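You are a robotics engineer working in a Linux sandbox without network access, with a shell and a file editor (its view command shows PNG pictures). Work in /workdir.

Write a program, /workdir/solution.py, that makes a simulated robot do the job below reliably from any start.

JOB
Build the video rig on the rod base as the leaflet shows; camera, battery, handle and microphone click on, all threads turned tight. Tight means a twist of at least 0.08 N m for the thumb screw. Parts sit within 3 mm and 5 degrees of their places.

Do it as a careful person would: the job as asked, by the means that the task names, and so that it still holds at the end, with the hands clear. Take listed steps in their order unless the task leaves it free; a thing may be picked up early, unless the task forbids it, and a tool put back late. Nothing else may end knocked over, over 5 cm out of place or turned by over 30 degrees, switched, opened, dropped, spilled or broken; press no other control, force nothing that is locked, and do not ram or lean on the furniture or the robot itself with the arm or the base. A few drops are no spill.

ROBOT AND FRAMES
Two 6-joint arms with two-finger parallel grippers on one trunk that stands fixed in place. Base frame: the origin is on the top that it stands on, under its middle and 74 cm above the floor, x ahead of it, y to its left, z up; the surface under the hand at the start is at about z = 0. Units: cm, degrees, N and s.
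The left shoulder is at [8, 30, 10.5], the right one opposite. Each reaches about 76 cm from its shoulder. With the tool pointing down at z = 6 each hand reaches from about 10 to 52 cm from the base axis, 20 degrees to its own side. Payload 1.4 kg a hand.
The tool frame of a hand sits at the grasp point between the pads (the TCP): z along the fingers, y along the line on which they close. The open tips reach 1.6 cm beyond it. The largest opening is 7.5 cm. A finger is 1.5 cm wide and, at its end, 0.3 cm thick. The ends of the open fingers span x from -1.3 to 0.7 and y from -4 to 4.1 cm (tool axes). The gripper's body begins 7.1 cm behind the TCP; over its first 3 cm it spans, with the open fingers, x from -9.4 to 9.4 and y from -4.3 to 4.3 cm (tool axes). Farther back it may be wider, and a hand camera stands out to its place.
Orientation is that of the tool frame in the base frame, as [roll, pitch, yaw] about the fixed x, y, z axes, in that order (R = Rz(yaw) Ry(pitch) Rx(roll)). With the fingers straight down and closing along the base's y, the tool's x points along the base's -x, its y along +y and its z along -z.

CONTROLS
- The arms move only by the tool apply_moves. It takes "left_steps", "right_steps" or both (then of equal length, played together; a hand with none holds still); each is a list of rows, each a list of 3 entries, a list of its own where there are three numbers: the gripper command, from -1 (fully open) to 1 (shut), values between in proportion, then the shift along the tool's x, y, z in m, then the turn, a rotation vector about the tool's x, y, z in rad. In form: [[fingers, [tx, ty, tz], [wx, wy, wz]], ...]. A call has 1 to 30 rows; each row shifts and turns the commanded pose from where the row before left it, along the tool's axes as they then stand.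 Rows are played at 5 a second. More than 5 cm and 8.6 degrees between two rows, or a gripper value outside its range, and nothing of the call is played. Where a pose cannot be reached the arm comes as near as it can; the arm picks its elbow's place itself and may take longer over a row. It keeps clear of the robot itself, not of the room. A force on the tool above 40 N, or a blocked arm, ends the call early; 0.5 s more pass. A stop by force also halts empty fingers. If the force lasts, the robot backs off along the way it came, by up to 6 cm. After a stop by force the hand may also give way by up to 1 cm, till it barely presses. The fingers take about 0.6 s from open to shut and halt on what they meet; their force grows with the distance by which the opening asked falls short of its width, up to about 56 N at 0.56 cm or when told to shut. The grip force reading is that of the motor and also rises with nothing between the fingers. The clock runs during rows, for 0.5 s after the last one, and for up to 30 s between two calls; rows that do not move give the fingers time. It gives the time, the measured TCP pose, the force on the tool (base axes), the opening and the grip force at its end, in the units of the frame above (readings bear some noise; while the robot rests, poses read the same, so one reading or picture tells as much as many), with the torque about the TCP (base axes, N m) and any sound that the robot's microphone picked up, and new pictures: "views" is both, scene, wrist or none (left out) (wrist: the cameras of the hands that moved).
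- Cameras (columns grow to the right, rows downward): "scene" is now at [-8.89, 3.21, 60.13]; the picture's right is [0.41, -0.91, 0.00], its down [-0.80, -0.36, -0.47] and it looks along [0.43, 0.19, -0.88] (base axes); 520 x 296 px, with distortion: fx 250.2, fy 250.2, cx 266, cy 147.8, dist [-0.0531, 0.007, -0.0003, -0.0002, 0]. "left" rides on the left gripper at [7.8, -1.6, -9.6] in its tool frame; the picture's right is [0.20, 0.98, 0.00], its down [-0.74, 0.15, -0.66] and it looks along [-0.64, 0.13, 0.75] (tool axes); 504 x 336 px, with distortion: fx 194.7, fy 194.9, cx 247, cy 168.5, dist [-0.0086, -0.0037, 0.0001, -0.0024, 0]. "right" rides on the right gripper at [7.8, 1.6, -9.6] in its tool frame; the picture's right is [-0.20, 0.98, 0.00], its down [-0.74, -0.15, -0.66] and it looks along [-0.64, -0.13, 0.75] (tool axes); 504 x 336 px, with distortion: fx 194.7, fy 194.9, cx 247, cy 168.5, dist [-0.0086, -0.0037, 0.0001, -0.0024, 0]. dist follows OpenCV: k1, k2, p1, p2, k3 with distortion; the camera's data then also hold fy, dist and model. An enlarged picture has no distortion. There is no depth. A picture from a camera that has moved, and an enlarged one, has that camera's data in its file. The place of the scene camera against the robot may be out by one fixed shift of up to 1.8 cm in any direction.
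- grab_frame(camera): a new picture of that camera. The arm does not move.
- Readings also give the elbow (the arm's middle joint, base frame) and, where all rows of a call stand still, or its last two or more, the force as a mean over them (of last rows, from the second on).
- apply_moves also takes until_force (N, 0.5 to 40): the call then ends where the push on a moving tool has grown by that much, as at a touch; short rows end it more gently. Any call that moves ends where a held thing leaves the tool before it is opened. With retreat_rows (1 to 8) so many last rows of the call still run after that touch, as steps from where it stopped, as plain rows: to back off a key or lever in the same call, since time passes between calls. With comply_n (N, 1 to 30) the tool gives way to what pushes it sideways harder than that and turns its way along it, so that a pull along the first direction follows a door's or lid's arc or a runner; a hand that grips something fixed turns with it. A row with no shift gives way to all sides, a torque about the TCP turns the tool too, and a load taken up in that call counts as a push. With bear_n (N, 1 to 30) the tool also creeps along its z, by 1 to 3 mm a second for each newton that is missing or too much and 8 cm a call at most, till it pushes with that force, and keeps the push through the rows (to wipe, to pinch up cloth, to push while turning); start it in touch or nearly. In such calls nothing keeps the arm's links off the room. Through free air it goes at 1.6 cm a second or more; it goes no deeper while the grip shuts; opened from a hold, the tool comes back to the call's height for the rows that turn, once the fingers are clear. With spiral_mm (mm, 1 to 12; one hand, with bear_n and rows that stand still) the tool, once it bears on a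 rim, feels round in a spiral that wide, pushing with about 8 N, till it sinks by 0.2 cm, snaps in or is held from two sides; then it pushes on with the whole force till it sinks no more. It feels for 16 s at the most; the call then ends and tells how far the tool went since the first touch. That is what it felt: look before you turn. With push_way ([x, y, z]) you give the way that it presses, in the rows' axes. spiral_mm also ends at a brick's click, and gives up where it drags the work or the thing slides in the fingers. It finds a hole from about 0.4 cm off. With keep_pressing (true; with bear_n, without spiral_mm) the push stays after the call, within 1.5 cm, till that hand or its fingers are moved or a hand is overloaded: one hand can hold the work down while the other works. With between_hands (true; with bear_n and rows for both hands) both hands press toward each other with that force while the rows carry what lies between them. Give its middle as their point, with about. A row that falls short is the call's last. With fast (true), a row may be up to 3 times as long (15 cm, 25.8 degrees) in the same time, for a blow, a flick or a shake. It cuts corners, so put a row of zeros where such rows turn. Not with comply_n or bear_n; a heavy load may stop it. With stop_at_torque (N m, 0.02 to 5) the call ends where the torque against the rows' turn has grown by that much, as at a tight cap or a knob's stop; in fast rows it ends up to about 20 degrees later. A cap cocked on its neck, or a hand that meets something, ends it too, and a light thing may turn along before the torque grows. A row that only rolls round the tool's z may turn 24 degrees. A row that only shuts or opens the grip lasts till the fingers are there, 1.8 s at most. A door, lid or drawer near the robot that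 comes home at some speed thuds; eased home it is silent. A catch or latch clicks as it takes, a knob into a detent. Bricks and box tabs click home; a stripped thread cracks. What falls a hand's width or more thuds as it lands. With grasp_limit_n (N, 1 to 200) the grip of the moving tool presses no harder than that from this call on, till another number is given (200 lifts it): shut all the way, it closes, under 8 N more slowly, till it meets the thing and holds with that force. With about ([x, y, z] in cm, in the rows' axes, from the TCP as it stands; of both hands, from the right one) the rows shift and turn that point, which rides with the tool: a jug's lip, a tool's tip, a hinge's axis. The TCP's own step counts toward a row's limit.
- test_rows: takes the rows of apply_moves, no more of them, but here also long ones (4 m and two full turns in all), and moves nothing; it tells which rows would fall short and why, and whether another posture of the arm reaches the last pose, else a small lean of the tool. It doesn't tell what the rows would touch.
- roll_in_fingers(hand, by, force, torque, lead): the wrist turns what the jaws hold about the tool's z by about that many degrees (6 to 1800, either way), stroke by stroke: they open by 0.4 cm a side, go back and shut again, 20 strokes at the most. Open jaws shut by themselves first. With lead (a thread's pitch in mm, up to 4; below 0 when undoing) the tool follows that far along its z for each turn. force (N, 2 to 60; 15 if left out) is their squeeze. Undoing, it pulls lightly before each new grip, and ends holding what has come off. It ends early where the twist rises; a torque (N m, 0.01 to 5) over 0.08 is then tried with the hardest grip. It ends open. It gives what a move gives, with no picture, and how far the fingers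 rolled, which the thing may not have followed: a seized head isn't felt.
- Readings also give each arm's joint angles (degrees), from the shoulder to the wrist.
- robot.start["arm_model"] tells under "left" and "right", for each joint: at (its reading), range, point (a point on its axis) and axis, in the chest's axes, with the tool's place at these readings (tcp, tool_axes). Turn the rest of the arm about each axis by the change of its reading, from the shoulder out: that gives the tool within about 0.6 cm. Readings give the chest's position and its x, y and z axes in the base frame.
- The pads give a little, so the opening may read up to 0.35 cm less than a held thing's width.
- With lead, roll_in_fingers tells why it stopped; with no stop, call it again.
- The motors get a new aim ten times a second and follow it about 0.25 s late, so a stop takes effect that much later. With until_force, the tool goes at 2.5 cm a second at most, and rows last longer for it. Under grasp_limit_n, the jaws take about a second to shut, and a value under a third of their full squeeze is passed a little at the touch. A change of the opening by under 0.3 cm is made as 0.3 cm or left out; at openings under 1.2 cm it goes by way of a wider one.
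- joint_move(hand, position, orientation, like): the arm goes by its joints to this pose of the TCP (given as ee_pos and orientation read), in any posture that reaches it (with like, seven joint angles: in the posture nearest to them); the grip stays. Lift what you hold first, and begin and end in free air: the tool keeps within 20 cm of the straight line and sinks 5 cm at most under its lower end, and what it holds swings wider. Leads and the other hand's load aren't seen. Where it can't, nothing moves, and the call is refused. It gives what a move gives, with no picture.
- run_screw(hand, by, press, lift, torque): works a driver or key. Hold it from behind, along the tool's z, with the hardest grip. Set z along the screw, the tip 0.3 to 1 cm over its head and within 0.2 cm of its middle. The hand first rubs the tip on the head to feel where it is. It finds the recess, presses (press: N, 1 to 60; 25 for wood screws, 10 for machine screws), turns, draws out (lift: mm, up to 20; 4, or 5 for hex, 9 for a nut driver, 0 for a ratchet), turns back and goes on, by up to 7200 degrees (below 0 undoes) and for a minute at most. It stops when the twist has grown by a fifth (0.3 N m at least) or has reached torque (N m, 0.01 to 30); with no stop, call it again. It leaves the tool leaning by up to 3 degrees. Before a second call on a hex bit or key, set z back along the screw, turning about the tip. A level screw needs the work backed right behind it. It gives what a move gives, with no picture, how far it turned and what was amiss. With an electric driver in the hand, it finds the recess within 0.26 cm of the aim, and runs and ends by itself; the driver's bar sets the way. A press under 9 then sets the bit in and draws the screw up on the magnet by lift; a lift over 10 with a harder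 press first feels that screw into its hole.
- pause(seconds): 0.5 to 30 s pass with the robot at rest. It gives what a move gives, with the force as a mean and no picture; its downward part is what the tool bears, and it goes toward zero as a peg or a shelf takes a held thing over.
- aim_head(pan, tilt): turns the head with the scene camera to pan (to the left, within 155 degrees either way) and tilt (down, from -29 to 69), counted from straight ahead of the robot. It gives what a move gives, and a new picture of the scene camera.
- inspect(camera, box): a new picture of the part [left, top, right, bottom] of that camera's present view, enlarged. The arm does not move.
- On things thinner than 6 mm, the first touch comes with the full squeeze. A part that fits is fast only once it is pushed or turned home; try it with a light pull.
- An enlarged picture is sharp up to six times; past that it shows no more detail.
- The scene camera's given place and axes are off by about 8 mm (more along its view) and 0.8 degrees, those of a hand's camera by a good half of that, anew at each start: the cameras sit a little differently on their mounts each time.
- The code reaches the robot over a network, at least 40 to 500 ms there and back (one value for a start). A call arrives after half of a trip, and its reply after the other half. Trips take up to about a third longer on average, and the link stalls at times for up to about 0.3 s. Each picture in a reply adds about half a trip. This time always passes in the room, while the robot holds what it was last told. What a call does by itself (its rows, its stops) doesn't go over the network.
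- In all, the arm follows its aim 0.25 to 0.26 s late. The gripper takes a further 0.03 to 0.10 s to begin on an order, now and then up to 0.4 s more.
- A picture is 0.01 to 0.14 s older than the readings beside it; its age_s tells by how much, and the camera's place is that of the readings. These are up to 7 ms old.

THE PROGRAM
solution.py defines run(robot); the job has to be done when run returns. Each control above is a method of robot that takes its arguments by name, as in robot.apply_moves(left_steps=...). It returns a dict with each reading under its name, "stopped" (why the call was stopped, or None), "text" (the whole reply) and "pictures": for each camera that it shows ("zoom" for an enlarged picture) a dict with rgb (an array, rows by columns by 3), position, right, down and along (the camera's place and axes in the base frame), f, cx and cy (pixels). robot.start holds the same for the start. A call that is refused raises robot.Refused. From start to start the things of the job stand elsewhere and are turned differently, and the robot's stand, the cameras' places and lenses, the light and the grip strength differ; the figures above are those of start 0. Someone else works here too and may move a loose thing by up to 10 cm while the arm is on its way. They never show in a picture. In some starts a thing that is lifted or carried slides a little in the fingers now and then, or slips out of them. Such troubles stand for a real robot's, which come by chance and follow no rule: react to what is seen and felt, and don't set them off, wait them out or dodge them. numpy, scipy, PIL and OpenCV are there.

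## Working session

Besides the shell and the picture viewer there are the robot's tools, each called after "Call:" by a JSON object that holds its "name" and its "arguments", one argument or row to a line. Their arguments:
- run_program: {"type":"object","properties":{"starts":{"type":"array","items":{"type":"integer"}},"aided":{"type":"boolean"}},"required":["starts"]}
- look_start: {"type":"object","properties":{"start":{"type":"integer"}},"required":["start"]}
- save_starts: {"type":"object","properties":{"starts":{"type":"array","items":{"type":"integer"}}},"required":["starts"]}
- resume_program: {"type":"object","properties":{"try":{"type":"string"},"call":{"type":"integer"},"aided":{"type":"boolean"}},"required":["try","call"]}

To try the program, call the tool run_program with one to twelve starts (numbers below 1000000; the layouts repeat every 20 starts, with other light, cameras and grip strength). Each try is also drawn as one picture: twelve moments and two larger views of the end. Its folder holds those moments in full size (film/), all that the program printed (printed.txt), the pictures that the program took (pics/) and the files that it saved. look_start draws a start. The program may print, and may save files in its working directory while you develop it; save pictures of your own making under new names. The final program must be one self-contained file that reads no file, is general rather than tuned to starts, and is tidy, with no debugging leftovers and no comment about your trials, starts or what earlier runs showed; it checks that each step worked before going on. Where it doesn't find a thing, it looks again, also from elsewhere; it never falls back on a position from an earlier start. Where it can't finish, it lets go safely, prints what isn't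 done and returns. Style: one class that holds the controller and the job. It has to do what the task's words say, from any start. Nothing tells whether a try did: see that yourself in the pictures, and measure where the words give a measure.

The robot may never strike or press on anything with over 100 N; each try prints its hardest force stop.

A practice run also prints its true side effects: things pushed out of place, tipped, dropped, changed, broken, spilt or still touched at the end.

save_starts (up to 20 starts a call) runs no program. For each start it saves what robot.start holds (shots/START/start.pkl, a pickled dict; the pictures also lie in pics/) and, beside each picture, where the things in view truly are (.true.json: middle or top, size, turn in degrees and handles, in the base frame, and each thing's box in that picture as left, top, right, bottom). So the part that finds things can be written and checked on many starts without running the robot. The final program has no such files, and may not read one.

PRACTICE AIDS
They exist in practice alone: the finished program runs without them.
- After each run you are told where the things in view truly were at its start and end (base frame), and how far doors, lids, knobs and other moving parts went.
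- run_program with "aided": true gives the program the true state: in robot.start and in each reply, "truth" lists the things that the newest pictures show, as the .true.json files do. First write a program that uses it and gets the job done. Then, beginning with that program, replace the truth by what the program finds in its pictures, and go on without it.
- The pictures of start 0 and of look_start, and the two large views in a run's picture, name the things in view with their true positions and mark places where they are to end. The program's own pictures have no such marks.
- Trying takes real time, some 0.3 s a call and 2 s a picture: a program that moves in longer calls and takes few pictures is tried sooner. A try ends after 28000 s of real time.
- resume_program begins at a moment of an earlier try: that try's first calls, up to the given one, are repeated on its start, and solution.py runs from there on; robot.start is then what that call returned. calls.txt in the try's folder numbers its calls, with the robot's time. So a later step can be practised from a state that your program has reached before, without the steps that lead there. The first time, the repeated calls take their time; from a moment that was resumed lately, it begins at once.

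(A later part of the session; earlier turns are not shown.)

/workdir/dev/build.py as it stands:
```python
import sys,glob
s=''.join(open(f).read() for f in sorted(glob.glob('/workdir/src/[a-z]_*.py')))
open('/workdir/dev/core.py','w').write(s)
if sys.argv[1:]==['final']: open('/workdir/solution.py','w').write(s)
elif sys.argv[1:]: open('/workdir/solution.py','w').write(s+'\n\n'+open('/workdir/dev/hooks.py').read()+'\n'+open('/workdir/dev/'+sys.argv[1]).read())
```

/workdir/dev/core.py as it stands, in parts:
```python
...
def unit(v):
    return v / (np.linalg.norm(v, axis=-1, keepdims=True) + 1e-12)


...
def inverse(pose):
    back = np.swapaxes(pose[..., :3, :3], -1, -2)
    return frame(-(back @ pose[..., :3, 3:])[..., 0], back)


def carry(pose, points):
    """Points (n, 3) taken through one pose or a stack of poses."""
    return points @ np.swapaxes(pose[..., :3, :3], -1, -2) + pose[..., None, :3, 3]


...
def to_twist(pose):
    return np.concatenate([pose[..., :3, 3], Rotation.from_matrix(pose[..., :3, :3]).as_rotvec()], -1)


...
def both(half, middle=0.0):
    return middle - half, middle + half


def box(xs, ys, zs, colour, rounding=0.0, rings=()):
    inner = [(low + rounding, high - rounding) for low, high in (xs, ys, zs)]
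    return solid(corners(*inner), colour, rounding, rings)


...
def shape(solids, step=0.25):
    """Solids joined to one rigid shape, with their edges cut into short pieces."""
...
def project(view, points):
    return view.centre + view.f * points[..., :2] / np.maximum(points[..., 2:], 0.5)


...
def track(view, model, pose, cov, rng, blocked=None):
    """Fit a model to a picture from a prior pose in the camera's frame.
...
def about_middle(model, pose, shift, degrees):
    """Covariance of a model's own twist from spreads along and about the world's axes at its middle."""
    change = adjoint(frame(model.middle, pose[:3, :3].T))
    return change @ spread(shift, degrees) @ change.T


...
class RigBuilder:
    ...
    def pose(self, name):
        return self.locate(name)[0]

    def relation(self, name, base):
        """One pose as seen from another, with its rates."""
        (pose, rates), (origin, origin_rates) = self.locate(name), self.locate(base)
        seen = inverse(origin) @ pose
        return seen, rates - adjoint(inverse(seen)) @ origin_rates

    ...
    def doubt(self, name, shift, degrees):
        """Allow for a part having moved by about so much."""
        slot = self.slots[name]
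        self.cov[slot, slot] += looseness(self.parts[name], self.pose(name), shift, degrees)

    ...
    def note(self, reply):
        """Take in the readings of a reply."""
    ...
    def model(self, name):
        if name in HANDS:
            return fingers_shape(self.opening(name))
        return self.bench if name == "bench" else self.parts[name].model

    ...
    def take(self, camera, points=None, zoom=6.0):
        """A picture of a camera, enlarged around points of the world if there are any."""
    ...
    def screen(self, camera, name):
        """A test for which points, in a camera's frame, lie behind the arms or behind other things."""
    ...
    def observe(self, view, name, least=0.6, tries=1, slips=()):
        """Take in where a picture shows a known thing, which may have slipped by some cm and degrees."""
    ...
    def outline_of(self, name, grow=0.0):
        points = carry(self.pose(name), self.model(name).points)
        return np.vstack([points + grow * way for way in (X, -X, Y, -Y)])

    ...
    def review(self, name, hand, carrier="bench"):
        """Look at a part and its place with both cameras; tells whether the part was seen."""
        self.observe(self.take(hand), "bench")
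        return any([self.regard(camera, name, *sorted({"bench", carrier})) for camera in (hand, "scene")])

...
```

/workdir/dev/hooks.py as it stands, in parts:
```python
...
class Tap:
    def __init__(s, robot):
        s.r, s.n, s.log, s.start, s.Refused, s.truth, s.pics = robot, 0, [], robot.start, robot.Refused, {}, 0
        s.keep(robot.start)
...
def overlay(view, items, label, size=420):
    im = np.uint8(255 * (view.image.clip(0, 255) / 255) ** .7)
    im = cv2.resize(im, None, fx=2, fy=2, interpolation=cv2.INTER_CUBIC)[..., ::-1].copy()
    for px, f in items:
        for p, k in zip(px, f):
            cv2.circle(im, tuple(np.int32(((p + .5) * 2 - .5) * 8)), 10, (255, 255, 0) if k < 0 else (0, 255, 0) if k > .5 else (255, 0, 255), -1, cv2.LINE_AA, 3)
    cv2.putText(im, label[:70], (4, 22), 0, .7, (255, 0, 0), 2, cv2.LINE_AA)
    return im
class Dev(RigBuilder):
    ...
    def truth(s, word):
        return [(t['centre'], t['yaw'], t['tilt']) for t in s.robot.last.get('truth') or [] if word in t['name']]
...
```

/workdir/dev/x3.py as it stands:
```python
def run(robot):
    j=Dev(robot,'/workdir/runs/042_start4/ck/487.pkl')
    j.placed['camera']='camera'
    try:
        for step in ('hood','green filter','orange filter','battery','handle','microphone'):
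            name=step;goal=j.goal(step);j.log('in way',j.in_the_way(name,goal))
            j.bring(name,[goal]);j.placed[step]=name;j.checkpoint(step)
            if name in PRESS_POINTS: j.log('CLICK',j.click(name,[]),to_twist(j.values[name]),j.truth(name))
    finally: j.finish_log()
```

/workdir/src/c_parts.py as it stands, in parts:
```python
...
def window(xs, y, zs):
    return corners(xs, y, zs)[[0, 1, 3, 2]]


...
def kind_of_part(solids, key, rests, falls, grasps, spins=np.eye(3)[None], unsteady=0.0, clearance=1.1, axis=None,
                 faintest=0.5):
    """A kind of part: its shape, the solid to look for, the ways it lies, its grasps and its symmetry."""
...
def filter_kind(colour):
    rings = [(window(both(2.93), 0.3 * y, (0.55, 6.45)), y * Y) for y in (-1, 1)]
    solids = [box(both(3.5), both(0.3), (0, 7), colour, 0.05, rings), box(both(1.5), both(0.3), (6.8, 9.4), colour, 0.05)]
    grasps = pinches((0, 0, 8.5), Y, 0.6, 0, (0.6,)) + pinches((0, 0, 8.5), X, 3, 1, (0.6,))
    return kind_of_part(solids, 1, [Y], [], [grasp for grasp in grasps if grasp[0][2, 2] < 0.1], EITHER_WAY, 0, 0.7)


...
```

View /tmp/ov.png

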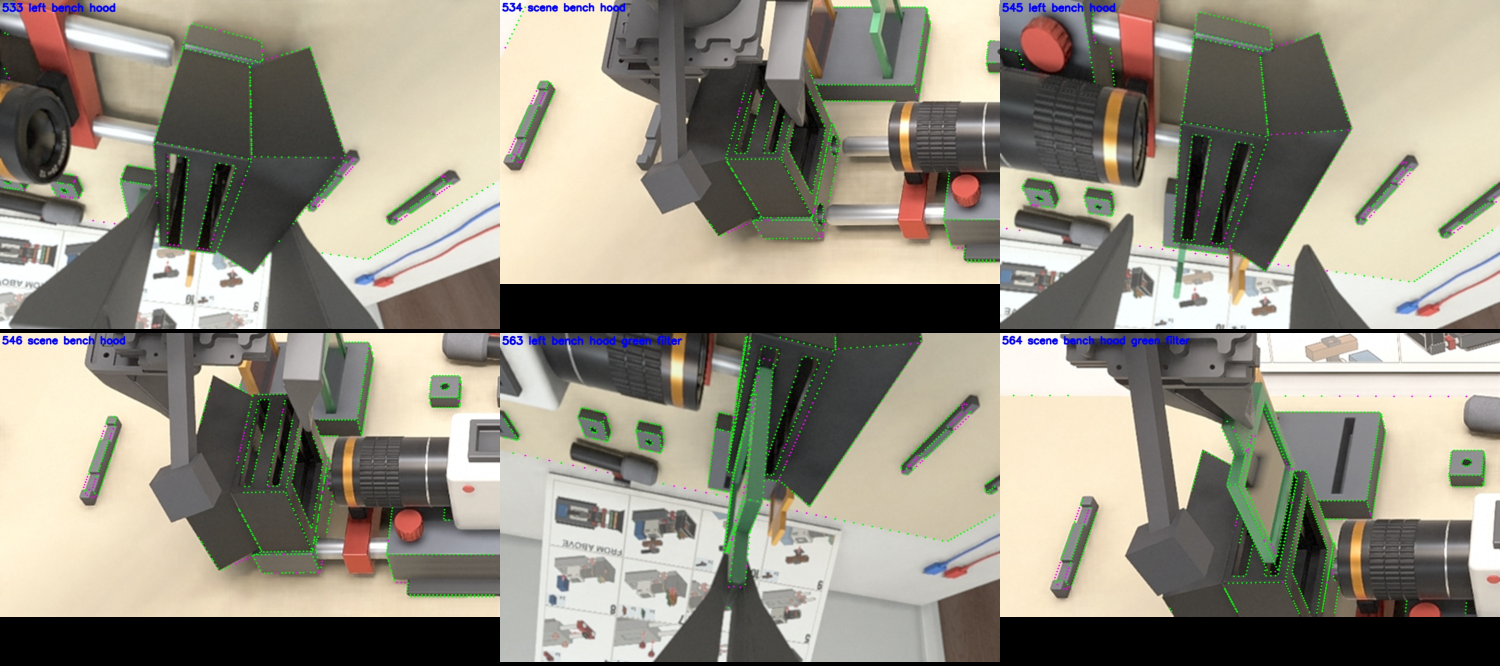

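```bash
cd /workdir; python3 - <<'E'
import cv2,numpy as np,glob
a=cv2.imread('runs/043_start4/ov/0560.jpg');b=cv2.imread('runs/043_start4/ov/0564.jpg');print(a.shape)
print(sorted(glob.glob('runs/043_start4/pics/*'))[-12:])
fs=sorted(glob.glob('runs/043_start4/pics/*.png'))
r=cv2.resize(cv2.imread(fs[-1]),None,fx=2,fy=2,interpolation=cv2.INTER_CUBIC)
c=lambda i:cv2.resize(i[0:592,280:680],None,fx=1.3,fy=1.3,interpolation=cv2.INTER_CUBIC)
cv2.imwrite('/tmp/ov.png',np.hstack([c(a),c(b),c(r)]))
E
```

```text
(590, 1040, 3)
['runs/043_start4/pics/634_left.json', 'runs/043_start4/pics/634_left.png', 'runs/043_start4/pics/635_zoom.json', 'runs/043_start4/pics/635_zoom.png', 'runs/043_start4/pics/636_zoom.json', 'runs/043_start4/pics/636_zoom.png', 'runs/043_start4/pics/638_left.json', 'runs/043_start4/pics/638_left.png', 'runs/043_start4/pics/639_zoom.json', 'runs/043_start4/pics/639_zoom.png', 'runs/043_start4/pics/640_zoom.json', 'runs/043_start4/pics/640_zoom.png']
```

View /tmp/ov.png

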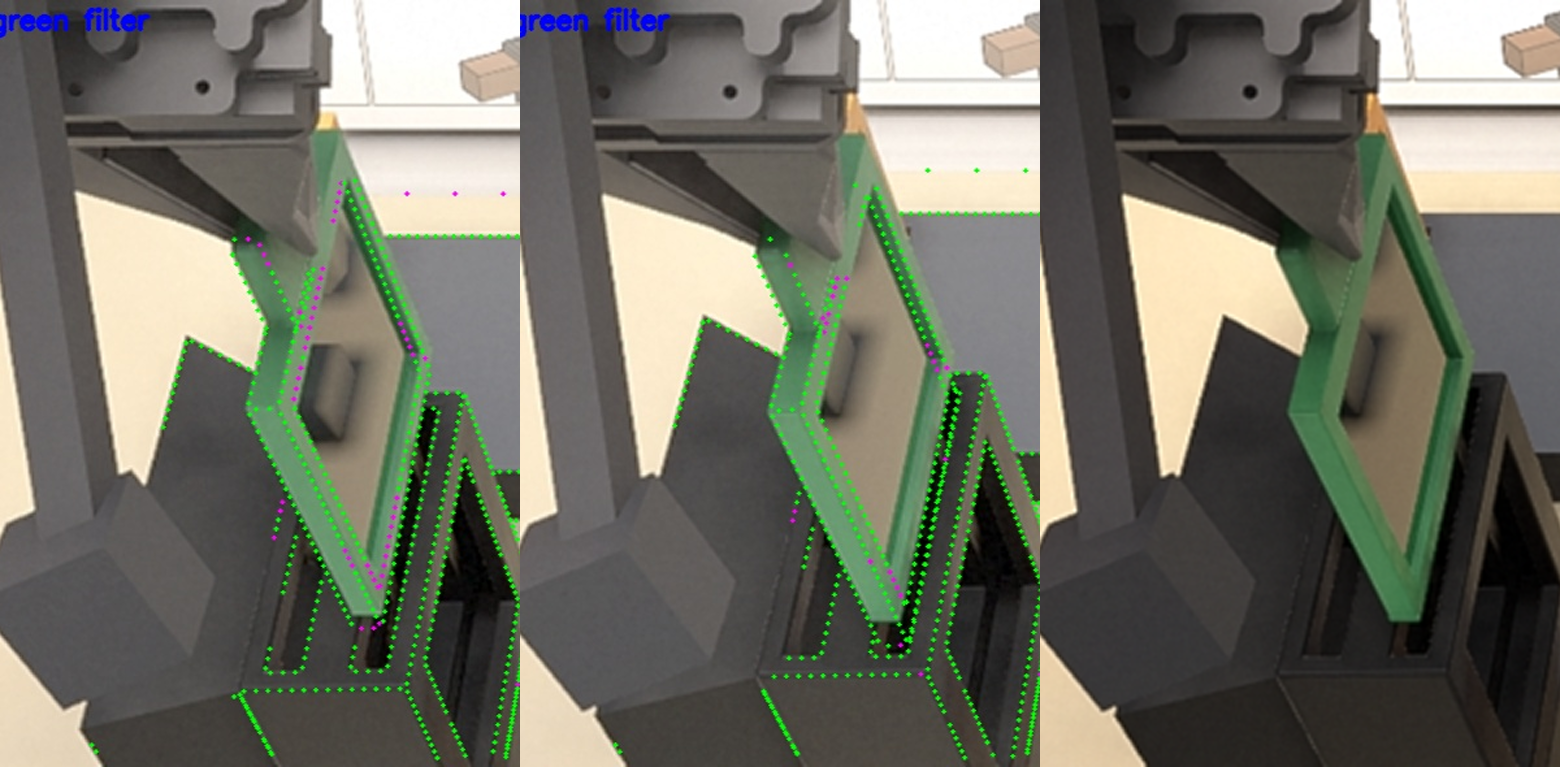

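```bash
cd /workdir
cat runs/043_start4/pics/640_zoom.json | head -c 600; echo; ls runs/043_start4/pics | head -4; ls runs/043_start4/pics/*.png | wc -l
cat > dev/replay.py <<'E'
import pickle,glob,json,os,sys,numpy as np
from PIL import Image
class Replay:
    class Refused(Exception): pass
    def __init__(s,run,n):
        s.dir=glob.glob(f'/workdir/runs/{run}*')[0];s.log=pickle.load(open(s.dir+'/calls.pkl','rb'));s.start={'truth':[]}
        pics=sorted(glob.glob(s.dir+'/pics/*.png'),key=lambda f:int(os.path.basename(f).split('_')[0]))
        calls=[c[0] for c in s.log if c[1] in('grab_frame','inspect','aim_head')]
        s.pic=dict(zip(calls,pics[-len(calls):]));s.n=n;s.by={c[0]:c for c in s.log}
    def __getattr__(s,name):
        def call(**k):
            s.n+=1;c=s.by[s.n];assert c[1]==name,(s.n,c[1],name);r=dict(c[3]);r['pictures']={}
            if s.n in s.pic:
                f=s.pic[s.n];d=json.load(open(f[:-4]+'.json'));d['rgb']=np.array(Image.open(f).convert('RGB'));d.setdefault('f',d.get('fx'))
                r['pictures']={os.path.basename(f)[:-4].split('_')[1]:d}
            return r
        return call
def load(run,n):
    os.makedirs('/tmp/rp',exist_ok=True);os.chdir('/tmp/rp')
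    g={};exec(open('/workdir/dev/core.py').read()+open('/workdir/dev/hooks.py').read(),g)
    r=Replay(run,n);j=g['Dev'](r,f'{r.dir}/ck/{n}.pkl');j.out=sys.stdout;j.checkpoint=lambda tag:None
    return j,r,g
def skip(j,r):
    "play the next logged move without planning it"
    c=r.by[r.n+1];j.note(getattr(j.robot,c[1])(**c[2]))
E
cat > dev/t21.py <<'E'
from replay import *
j,r,g=load('043',556);globals().update(g)
name='green filter';h='left'
def show():
    p=j.pose(name);print('   EST',carry(p,j.model(name).middle[None])[0]+[30,2,0],np.degrees(to_twist(p)[3:]),j.truth('green f'))
show();skip(j,r);j.lag[h][:]=0;show();j.doubt(name,.15,2.5);j.review(name,h,'hood');show();skip(j,r);show();j.review(name,h,'hood');show()
E
python3 dev/build.py x3.py; cd dev; python3 t21.py | grep -v "bench share"
```

```text
{"position": [-7.16, -0.0, 61.12], "right": [0.0, -1.0, 0.0], "down": [-0.8194, 0.0, -0.5733], "along": [0.5733, 0.0, -0.8194], "f": 1106.0, "cx": 623.4, "cy": 263.8, "age_s": 0.032}
561_zoom.json
561_zoom.png
568_zoom.json
568_zoom.png
31Traceback (most recent call last):
  File "/workdir/dev/t21.py", line 6, in <module>
    show();skip(j,r);j.lag[h][:]=0;show();j.doubt(name,.15,2.5);j.review(name,h,'hood');show();skip(j,r);show();j.review(name,h,'hood');show()
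    ~~~~^^
  File "/workdir/dev/t21.py", line 5, in show
    p=j.pose(name);print('   EST',carry(p,j.model(name).middle[None])[0]+[30,2,0],np.degrees(to_twist(p)[3:]),j.truth('green f'))
                                                                                                              ~~~~~~~^^^^^^^^^^^
  File "<string>", line 1934, in truth
AttributeError: 'function' object has no attribute 'get'
```

```bash
cd /workdir; sed -i 's/s.r, s.n, s.log, s.start, s.Refused, s.truth, s.pics = robot/s.last = robot.start; s.r, s.n, s.log, s.start, s.Refused, s.truth, s.pics = robot/' dev/hooks.py; cd dev; python3 t21.py | grep -v "bench share"
cd /workdir; python3 - <<'E'
def sub(p,a,b):
    s=open(p).read();assert s.count(a)==1,(p,a);open(p,'w').write(s.replace(a,b))
sub('src/c_parts.py','''    rings = [(window(both(2.93), 0.3 * y, (0.55, 6.45)), y * Y) for y in (-1, 1)]
    solids = [box(both(3.5), both(0.3), (0, 7), colour, 0.05, rings), box(both(1.5), both(0.3), (6.8, 9.4), colour, 0.05)]
''','''    solids = [box(both(1.5), both(0.3), (6.8, 9.4), colour, 0.03)]
    solids += [box(both(3.5), both(0.3), zs, colour, 0.03) for zs in ((0, 0.55), (6.45, 7))]
    solids += [box(both(0.285, x), both(0.29), (0.1, 6.9), colour, 0.03) for x in (-3.215, 3.215)]
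''')
sub('src/c_parts.py','return kind_of_part(solids, 1, [Y], [],','return kind_of_part(solids, 0, [Y], [],')
E
python3 dev/build.py x3.py; cd dev; echo BARS; python3 t21.py | grep -v "bench share"
```

```text
   EST [42.87 17.46  9.13] [0.14 3.36 0.41] []
   EST [29.9  17.09 17.78] [-1.    0.32 -0.06] [([30.0, 17.1, 17.8], -90.0, 3)]
[559 1546s 4r]   see left:hood share 0.95 n 321 surprise 1.1 moved 0.03cm 0.2deg off 0.2px colour 0.94
[559 1546s 4r]   see left:green filter share 0.98 n 255 surprise 0.2 moved 0.07cm 0.7deg off 0.0px colour 0.95
[560 1546s 4r]   see scene:hood share 1.00 n 324 surprise 1.3 moved 0.01cm 0.1deg off 0.1px colour 0.91
[560 1546s 5r]   see scene:green filter share 0.82 n 250 surprise 24.6 moved 0.12cm 1.2deg off 0.5px colour 0.94
   EST [29.86 17.07 17.91] [-1.43 -0.07  1.15] [([30.0, 17.1, 17.8], -90.0, 3)]
   EST [30.03 17.31 16.96] [-0.97  0.6   0.68] [([30.2, 17.3, 16.9], -90.0, 2)]
[563 1550s 5r]   see left:hood share 0.96 n 333 surprise 0.3 moved 0.01cm 0.0deg off 0.1px colour 0.93
[563 1550s 6r]   see left:green filter share 0.96 n 256 surprise 3.3 moved 0.02cm 0.2deg off 0.3px colour 0.95
[564 1550s 6r]   see scene:hood share 0.99 n 328 surprise 1.4 moved 0.01cm 0.1deg off 0.3px colour 0.90
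[564 1550s 6r]   see scene:green filter share 0.82 n 253 surprise 8.5 moved 0.03cm 0.3deg off 0.5px colour 0.92
   EST [30.02 17.29 16.99] [-0.96  0.51  0.73] [([30.2, 17.3, 16.9], -90.0, 2)]
BARS
   EST [42.87 17.46  9.13] [0.14 3.36 0.41] []
   EST [29.9  17.09 17.78] [-1.    0.32 -0.06] [([30.0, 17.1, 17.8], -90.0, 3)]
[559 1546s 4r]   see left:hood share 0.96 n 324 surprise 1.2 moved 0.03cm 0.2deg off 0.1px colour 0.94
[559 1546s 4r]   see left:green filter share 0.93 n 305 surprise 0.1 moved 0.03cm 1.0deg off 0.0px colour 0.84
[560 1546s 5r]   see scene:hood share 0.93 n 353 surprise 1.2 moved 0.01cm 0.1deg off 0.1px colour 0.78
[560 1546s 5r]   see scene:green filter share 0.82 n 329 surprise 0.3 moved 0.21cm 1.6deg off 0.0px colour 0.87
   EST [29.82 16.96 17.92] [-3.09  1.04  0.44] [([30.0, 17.1, 17.8], -90.0, 3)]
   EST [29.99 17.19 16.98] [-2.63  1.72 -0.01] [([30.2, 17.3, 16.9], -90.0, 2)]
[563 1550s 5r]   see left:hood share 0.96 n 336 surprise 0.2 moved 0.01cm 0.0deg off 0.1px colour 0.94
[563 1550s 6r]   see left:green filter share 0.94 n 303 surprise 14.1 moved 0.24cm 0.9deg off 0.5px colour 0.85
[564 1550s 6r]   see scene:hood share 0.93 n 350 surprise 1.0 moved 0.01cm 0.1deg off 0.2px colour 0.74
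[564 1550s 6r]   see scene:green filter share 0.82 n 326 surprise 1.5 moved 0.02cm 0.2deg off 0.2px colour 0.87
   EST [30.13 17.26 16.82] [-1.94  1.28 -0.14] [([30.2, 17.3, 16.9], -90.0, 2)]
```

```bash
cd /workdir; python3 - <<'E'
import cv2,numpy as np,glob
fs=sorted(glob.glob('runs/043_start4/pics/*.png'));print(fs[-9:])
a=[cv2.imread(f'runs/043_start4/ov/{n:04d}.jpg') for n in (549,551)]+[cv2.imread('/tmp/rp/ov/0560.jpg'),cv2.imread('/tmp/rp/ov/0563.jpg')]
a=[cv2.resize(i,(900,600)) if k!=2 else cv2.resize(i[50:520,200:905],(900,600)) for k,i in enumerate(a)]
cv2.imwrite('/tmp/ov.png',np.vstack([np.hstack(a[:2]),np.hstack(a[2:])]))
E
```

```text
['runs/043_start4/pics/622_zoom.png', 'runs/043_start4/pics/625_zoom.png', 'runs/043_start4/pics/627_zoom.png', 'runs/043_start4/pics/634_left.png', 'runs/043_start4/pics/635_zoom.png', 'runs/043_start4/pics/636_zoom.png', 'runs/043_start4/pics/638_left.png', 'runs/043_start4/pics/639_zoom.png', 'runs/043_start4/pics/640_zoom.png']
```

View /tmp/ov.png

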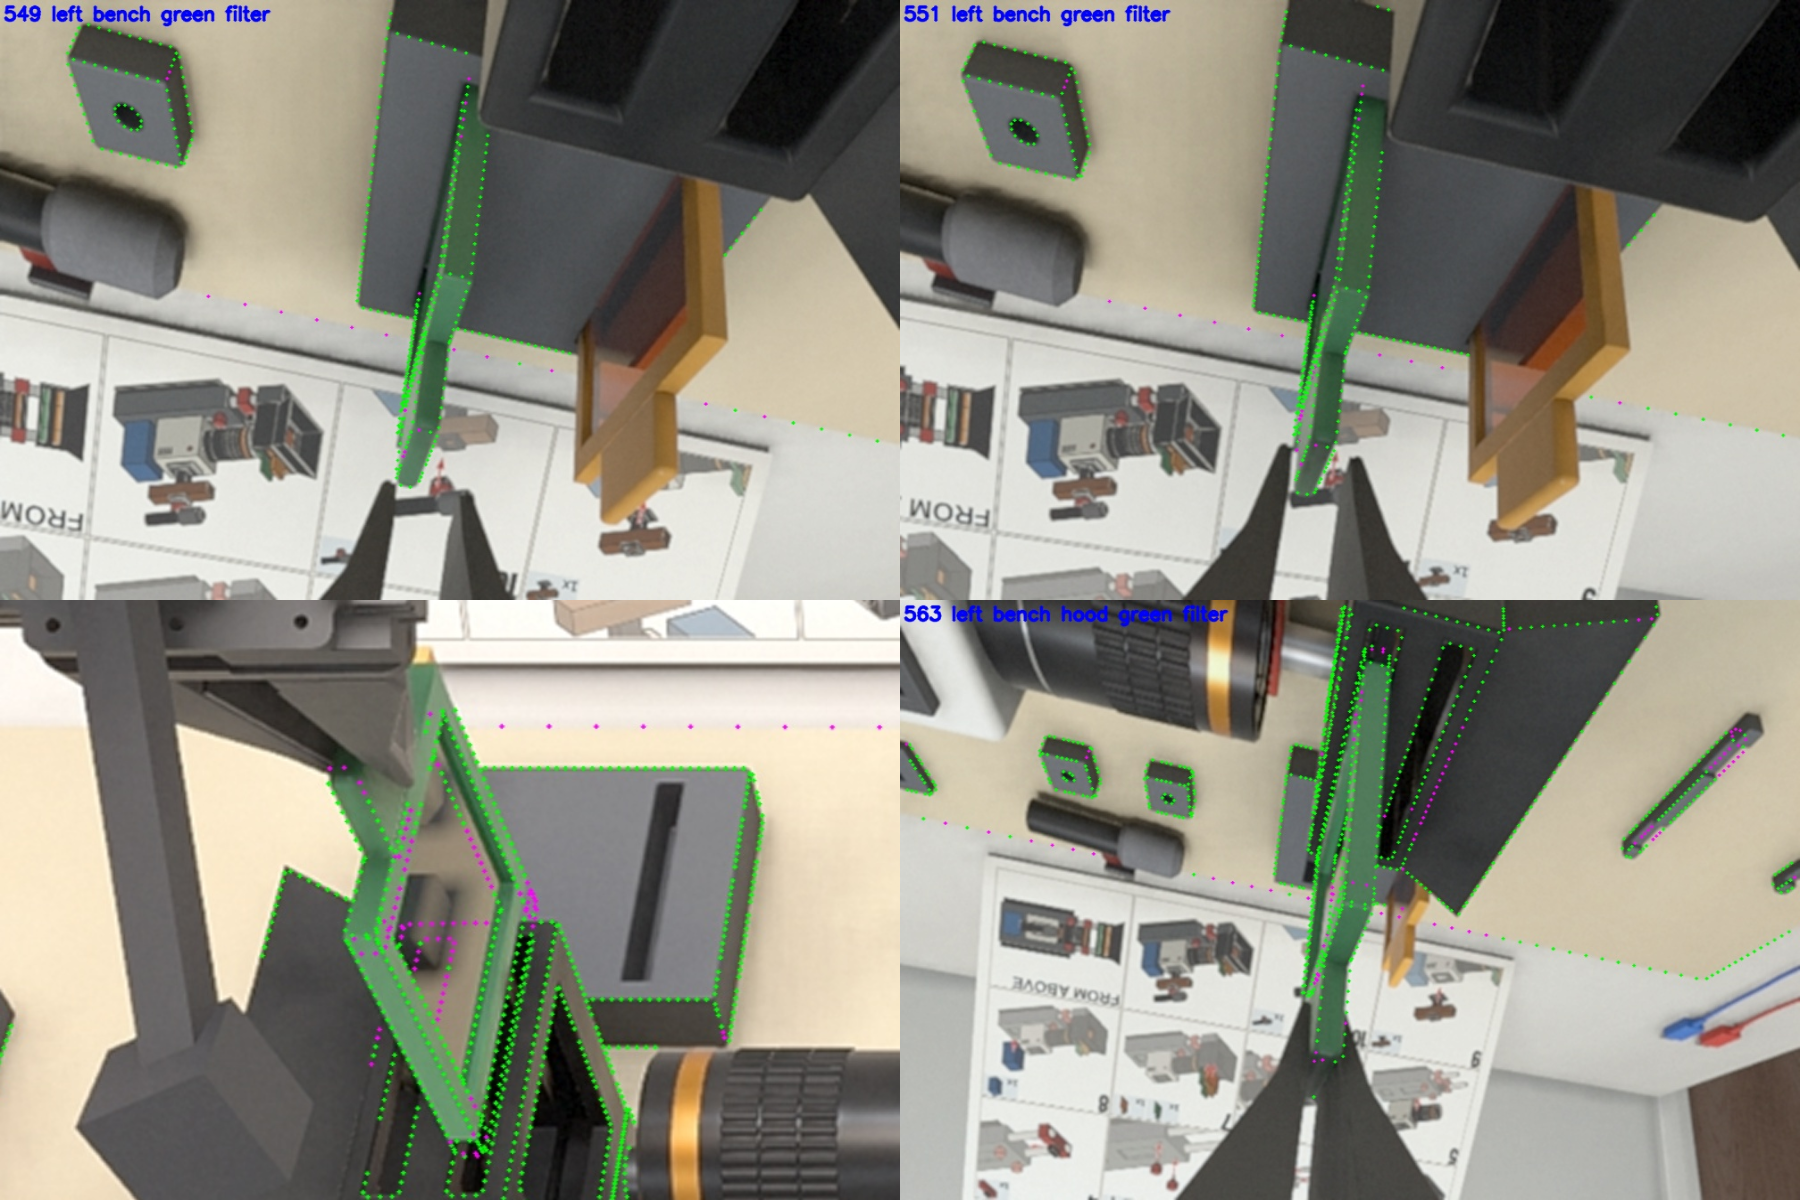

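```bash
cd /workdir; python3 - <<'E'
import cv2,numpy as np,glob
a=cv2.imread('runs/043_start4/pics/636_zoom.png');b=cv2.imread('runs/043_start4/pics/635_zoom.png');c=cv2.imread('runs/043_start4/pics/634_left.png')
g=lambda i:np.uint8(255*(i/255)**.65)
a=cv2.resize(g(a[110:270,210:330]),(720,960),interpolation=cv2.INTER_CUBIC);b=cv2.resize(g(b[0:200,190:340]),(720,960),interpolation=cv2.INTER_CUBIC)
cv2.imwrite('/tmp/ov.png',np.hstack([a,b]))
E
```

```text
(no output)
```

View /tmp/ov.png

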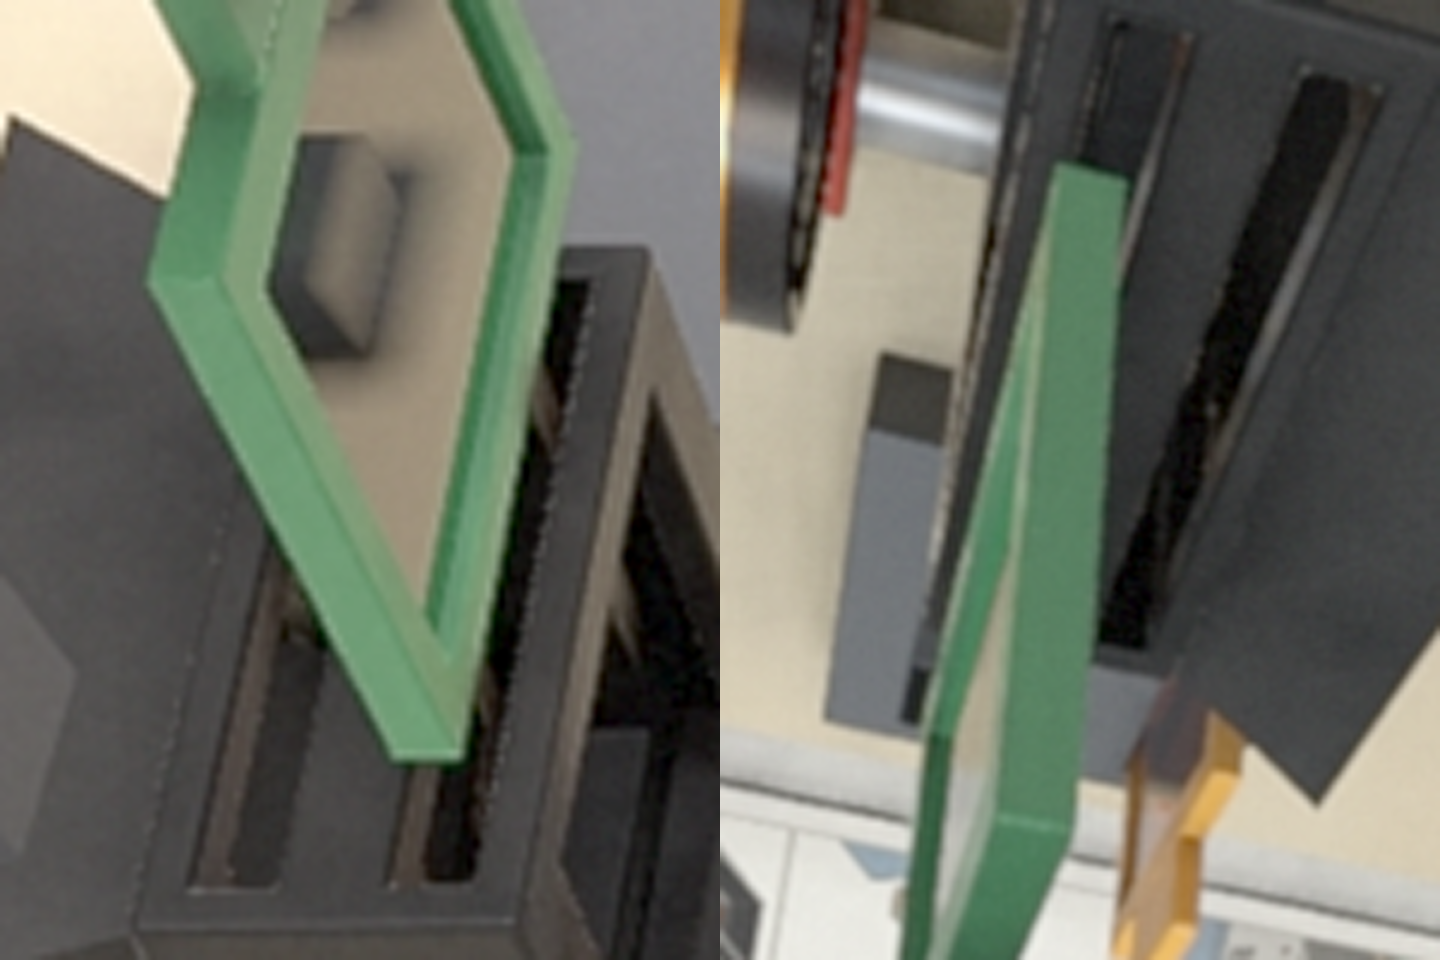

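```bash
cd /workdir/dev; cat > t22.py <<'E'
from replay import *
j,r,g=load('043',556);globals().update(g);j.out=open('/dev/null','w')
name='green filter';h='left';V=[]
def grab(cam):
    v=j.take(cam,j.outline_of(name,2.0));j.observe(v,'bench');V.append((v,j.relation(name,cam+' camera')[0],j.screen(cam,name)))
for k in range(2):
    skip(j,r);j.observe(j.take(h),'bench');grab(h);grab('scene')
def model(p):
    z0,w,wz0,wz1,top,pane,half,tab,th=p
    rings=[(window(both(w),th*y,(wz0,wz1)),y*Y) for y in(-1,1)]
    for y in (-1,1):
        sunk=window(both(w),pane*y,(wz0,wz1))
        for a,b in zip(sunk,np.roll(sunk,-1,0)):
            ins=.3*unit(b-a);rings.append((np.array([a+ins,b-ins]),unit(sunk.mean(0)-(a+b)/2)+.0*y*Y)) if y==-1 else None
    return shape([box(both(half),both(th),(z0,top),'green',.03,rings),box(both(tab),both(th),(top-.2,9.4),'green',.03)])
def score(p,show=False):
    m=model(p);tot=0
    for k,(v,pose,bl) in enumerate(V):
        f=None
        for it in range(2):
            f=track(v,m,pose,about_middle(m,pose,.08,1.0),np.random.default_rng(0),bl);pose=f.pose
        tot+=f.support
        if show:
            print(round(f.share,2),round(f.support),np.degrees(to_twist(inverse(V[k][1])@f.pose)[3:]),to_twist(inverse(V[k][1])@f.pose)[:3]);cv2.imwrite(f'/tmp/f{k}.png',overlay(v,[(project(v,carry(f.pose,f.pieces.at)),f.found)],''))
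    return tot
p=np.array([.3,2.93,.7,6.45,7,.05,3.5,1.5,.3]);best=score(p,True)
for step in (.1,.05,.025):
  for rep in range(2):
    for i in range(len(p)):
        for s in (1,-1):
            q=p.copy();q[i]+=s*step*(.4 if i==8 else 1);sc=score(q)
            if sc>best+.5: p,best=q,sc;break
  print(p,best)
score(p,True)
cv2.imwrite('/tmp/ov.png',np.hstack([cv2.resize(cv2.imread('/tmp/f0.png')[:,300:700],(600,1000)),cv2.resize(cv2.imread('/tmp/f1.png')[50:520,330:630],(640,1000))]))
E
time python3 t22.py
```

```text
0.9 295 [-0.29 -0.73  0.61] [ 0.11 -0.    0.03]
0.9 234 [-0.56 -1.62  0.24] [ 0.25 -0.04  0.11]
0.9 298 [-0.59  0.66  0.54] [-0.09 -0.05  0.02]
0.9 234 [-0.5  -1.3   0.24] [ 0.21 -0.04  0.09]
[ 0.2   2.93  0.7   6.35  7.   -0.05  3.5   1.6   0.3 ] 1121.2918996865642
[ 0.15  2.93  0.7   6.3   7.05 -0.1   3.5   1.6   0.3 ] 1150.3180273502999
[ 0.15  2.93  0.7   6.3   7.05 -0.1   3.5   1.6   0.3 ] 1150.3180273502999
0.96 319 [-0.45 -0.86  0.12] [ 0.13 -0.04  0.02]
0.96 260 [-0.29 -1.94  0.11] [ 0.31 -0.01  0.14]
0.94 315 [-0.45 -0.57  0.24] [ 0.08 -0.05  0.02]
0.95 256 [-0.3  -1.88  0.03] [ 0.3  -0.02  0.14]
real	0m30.369s
user	0m30.006s
sys	0m0.173s
```

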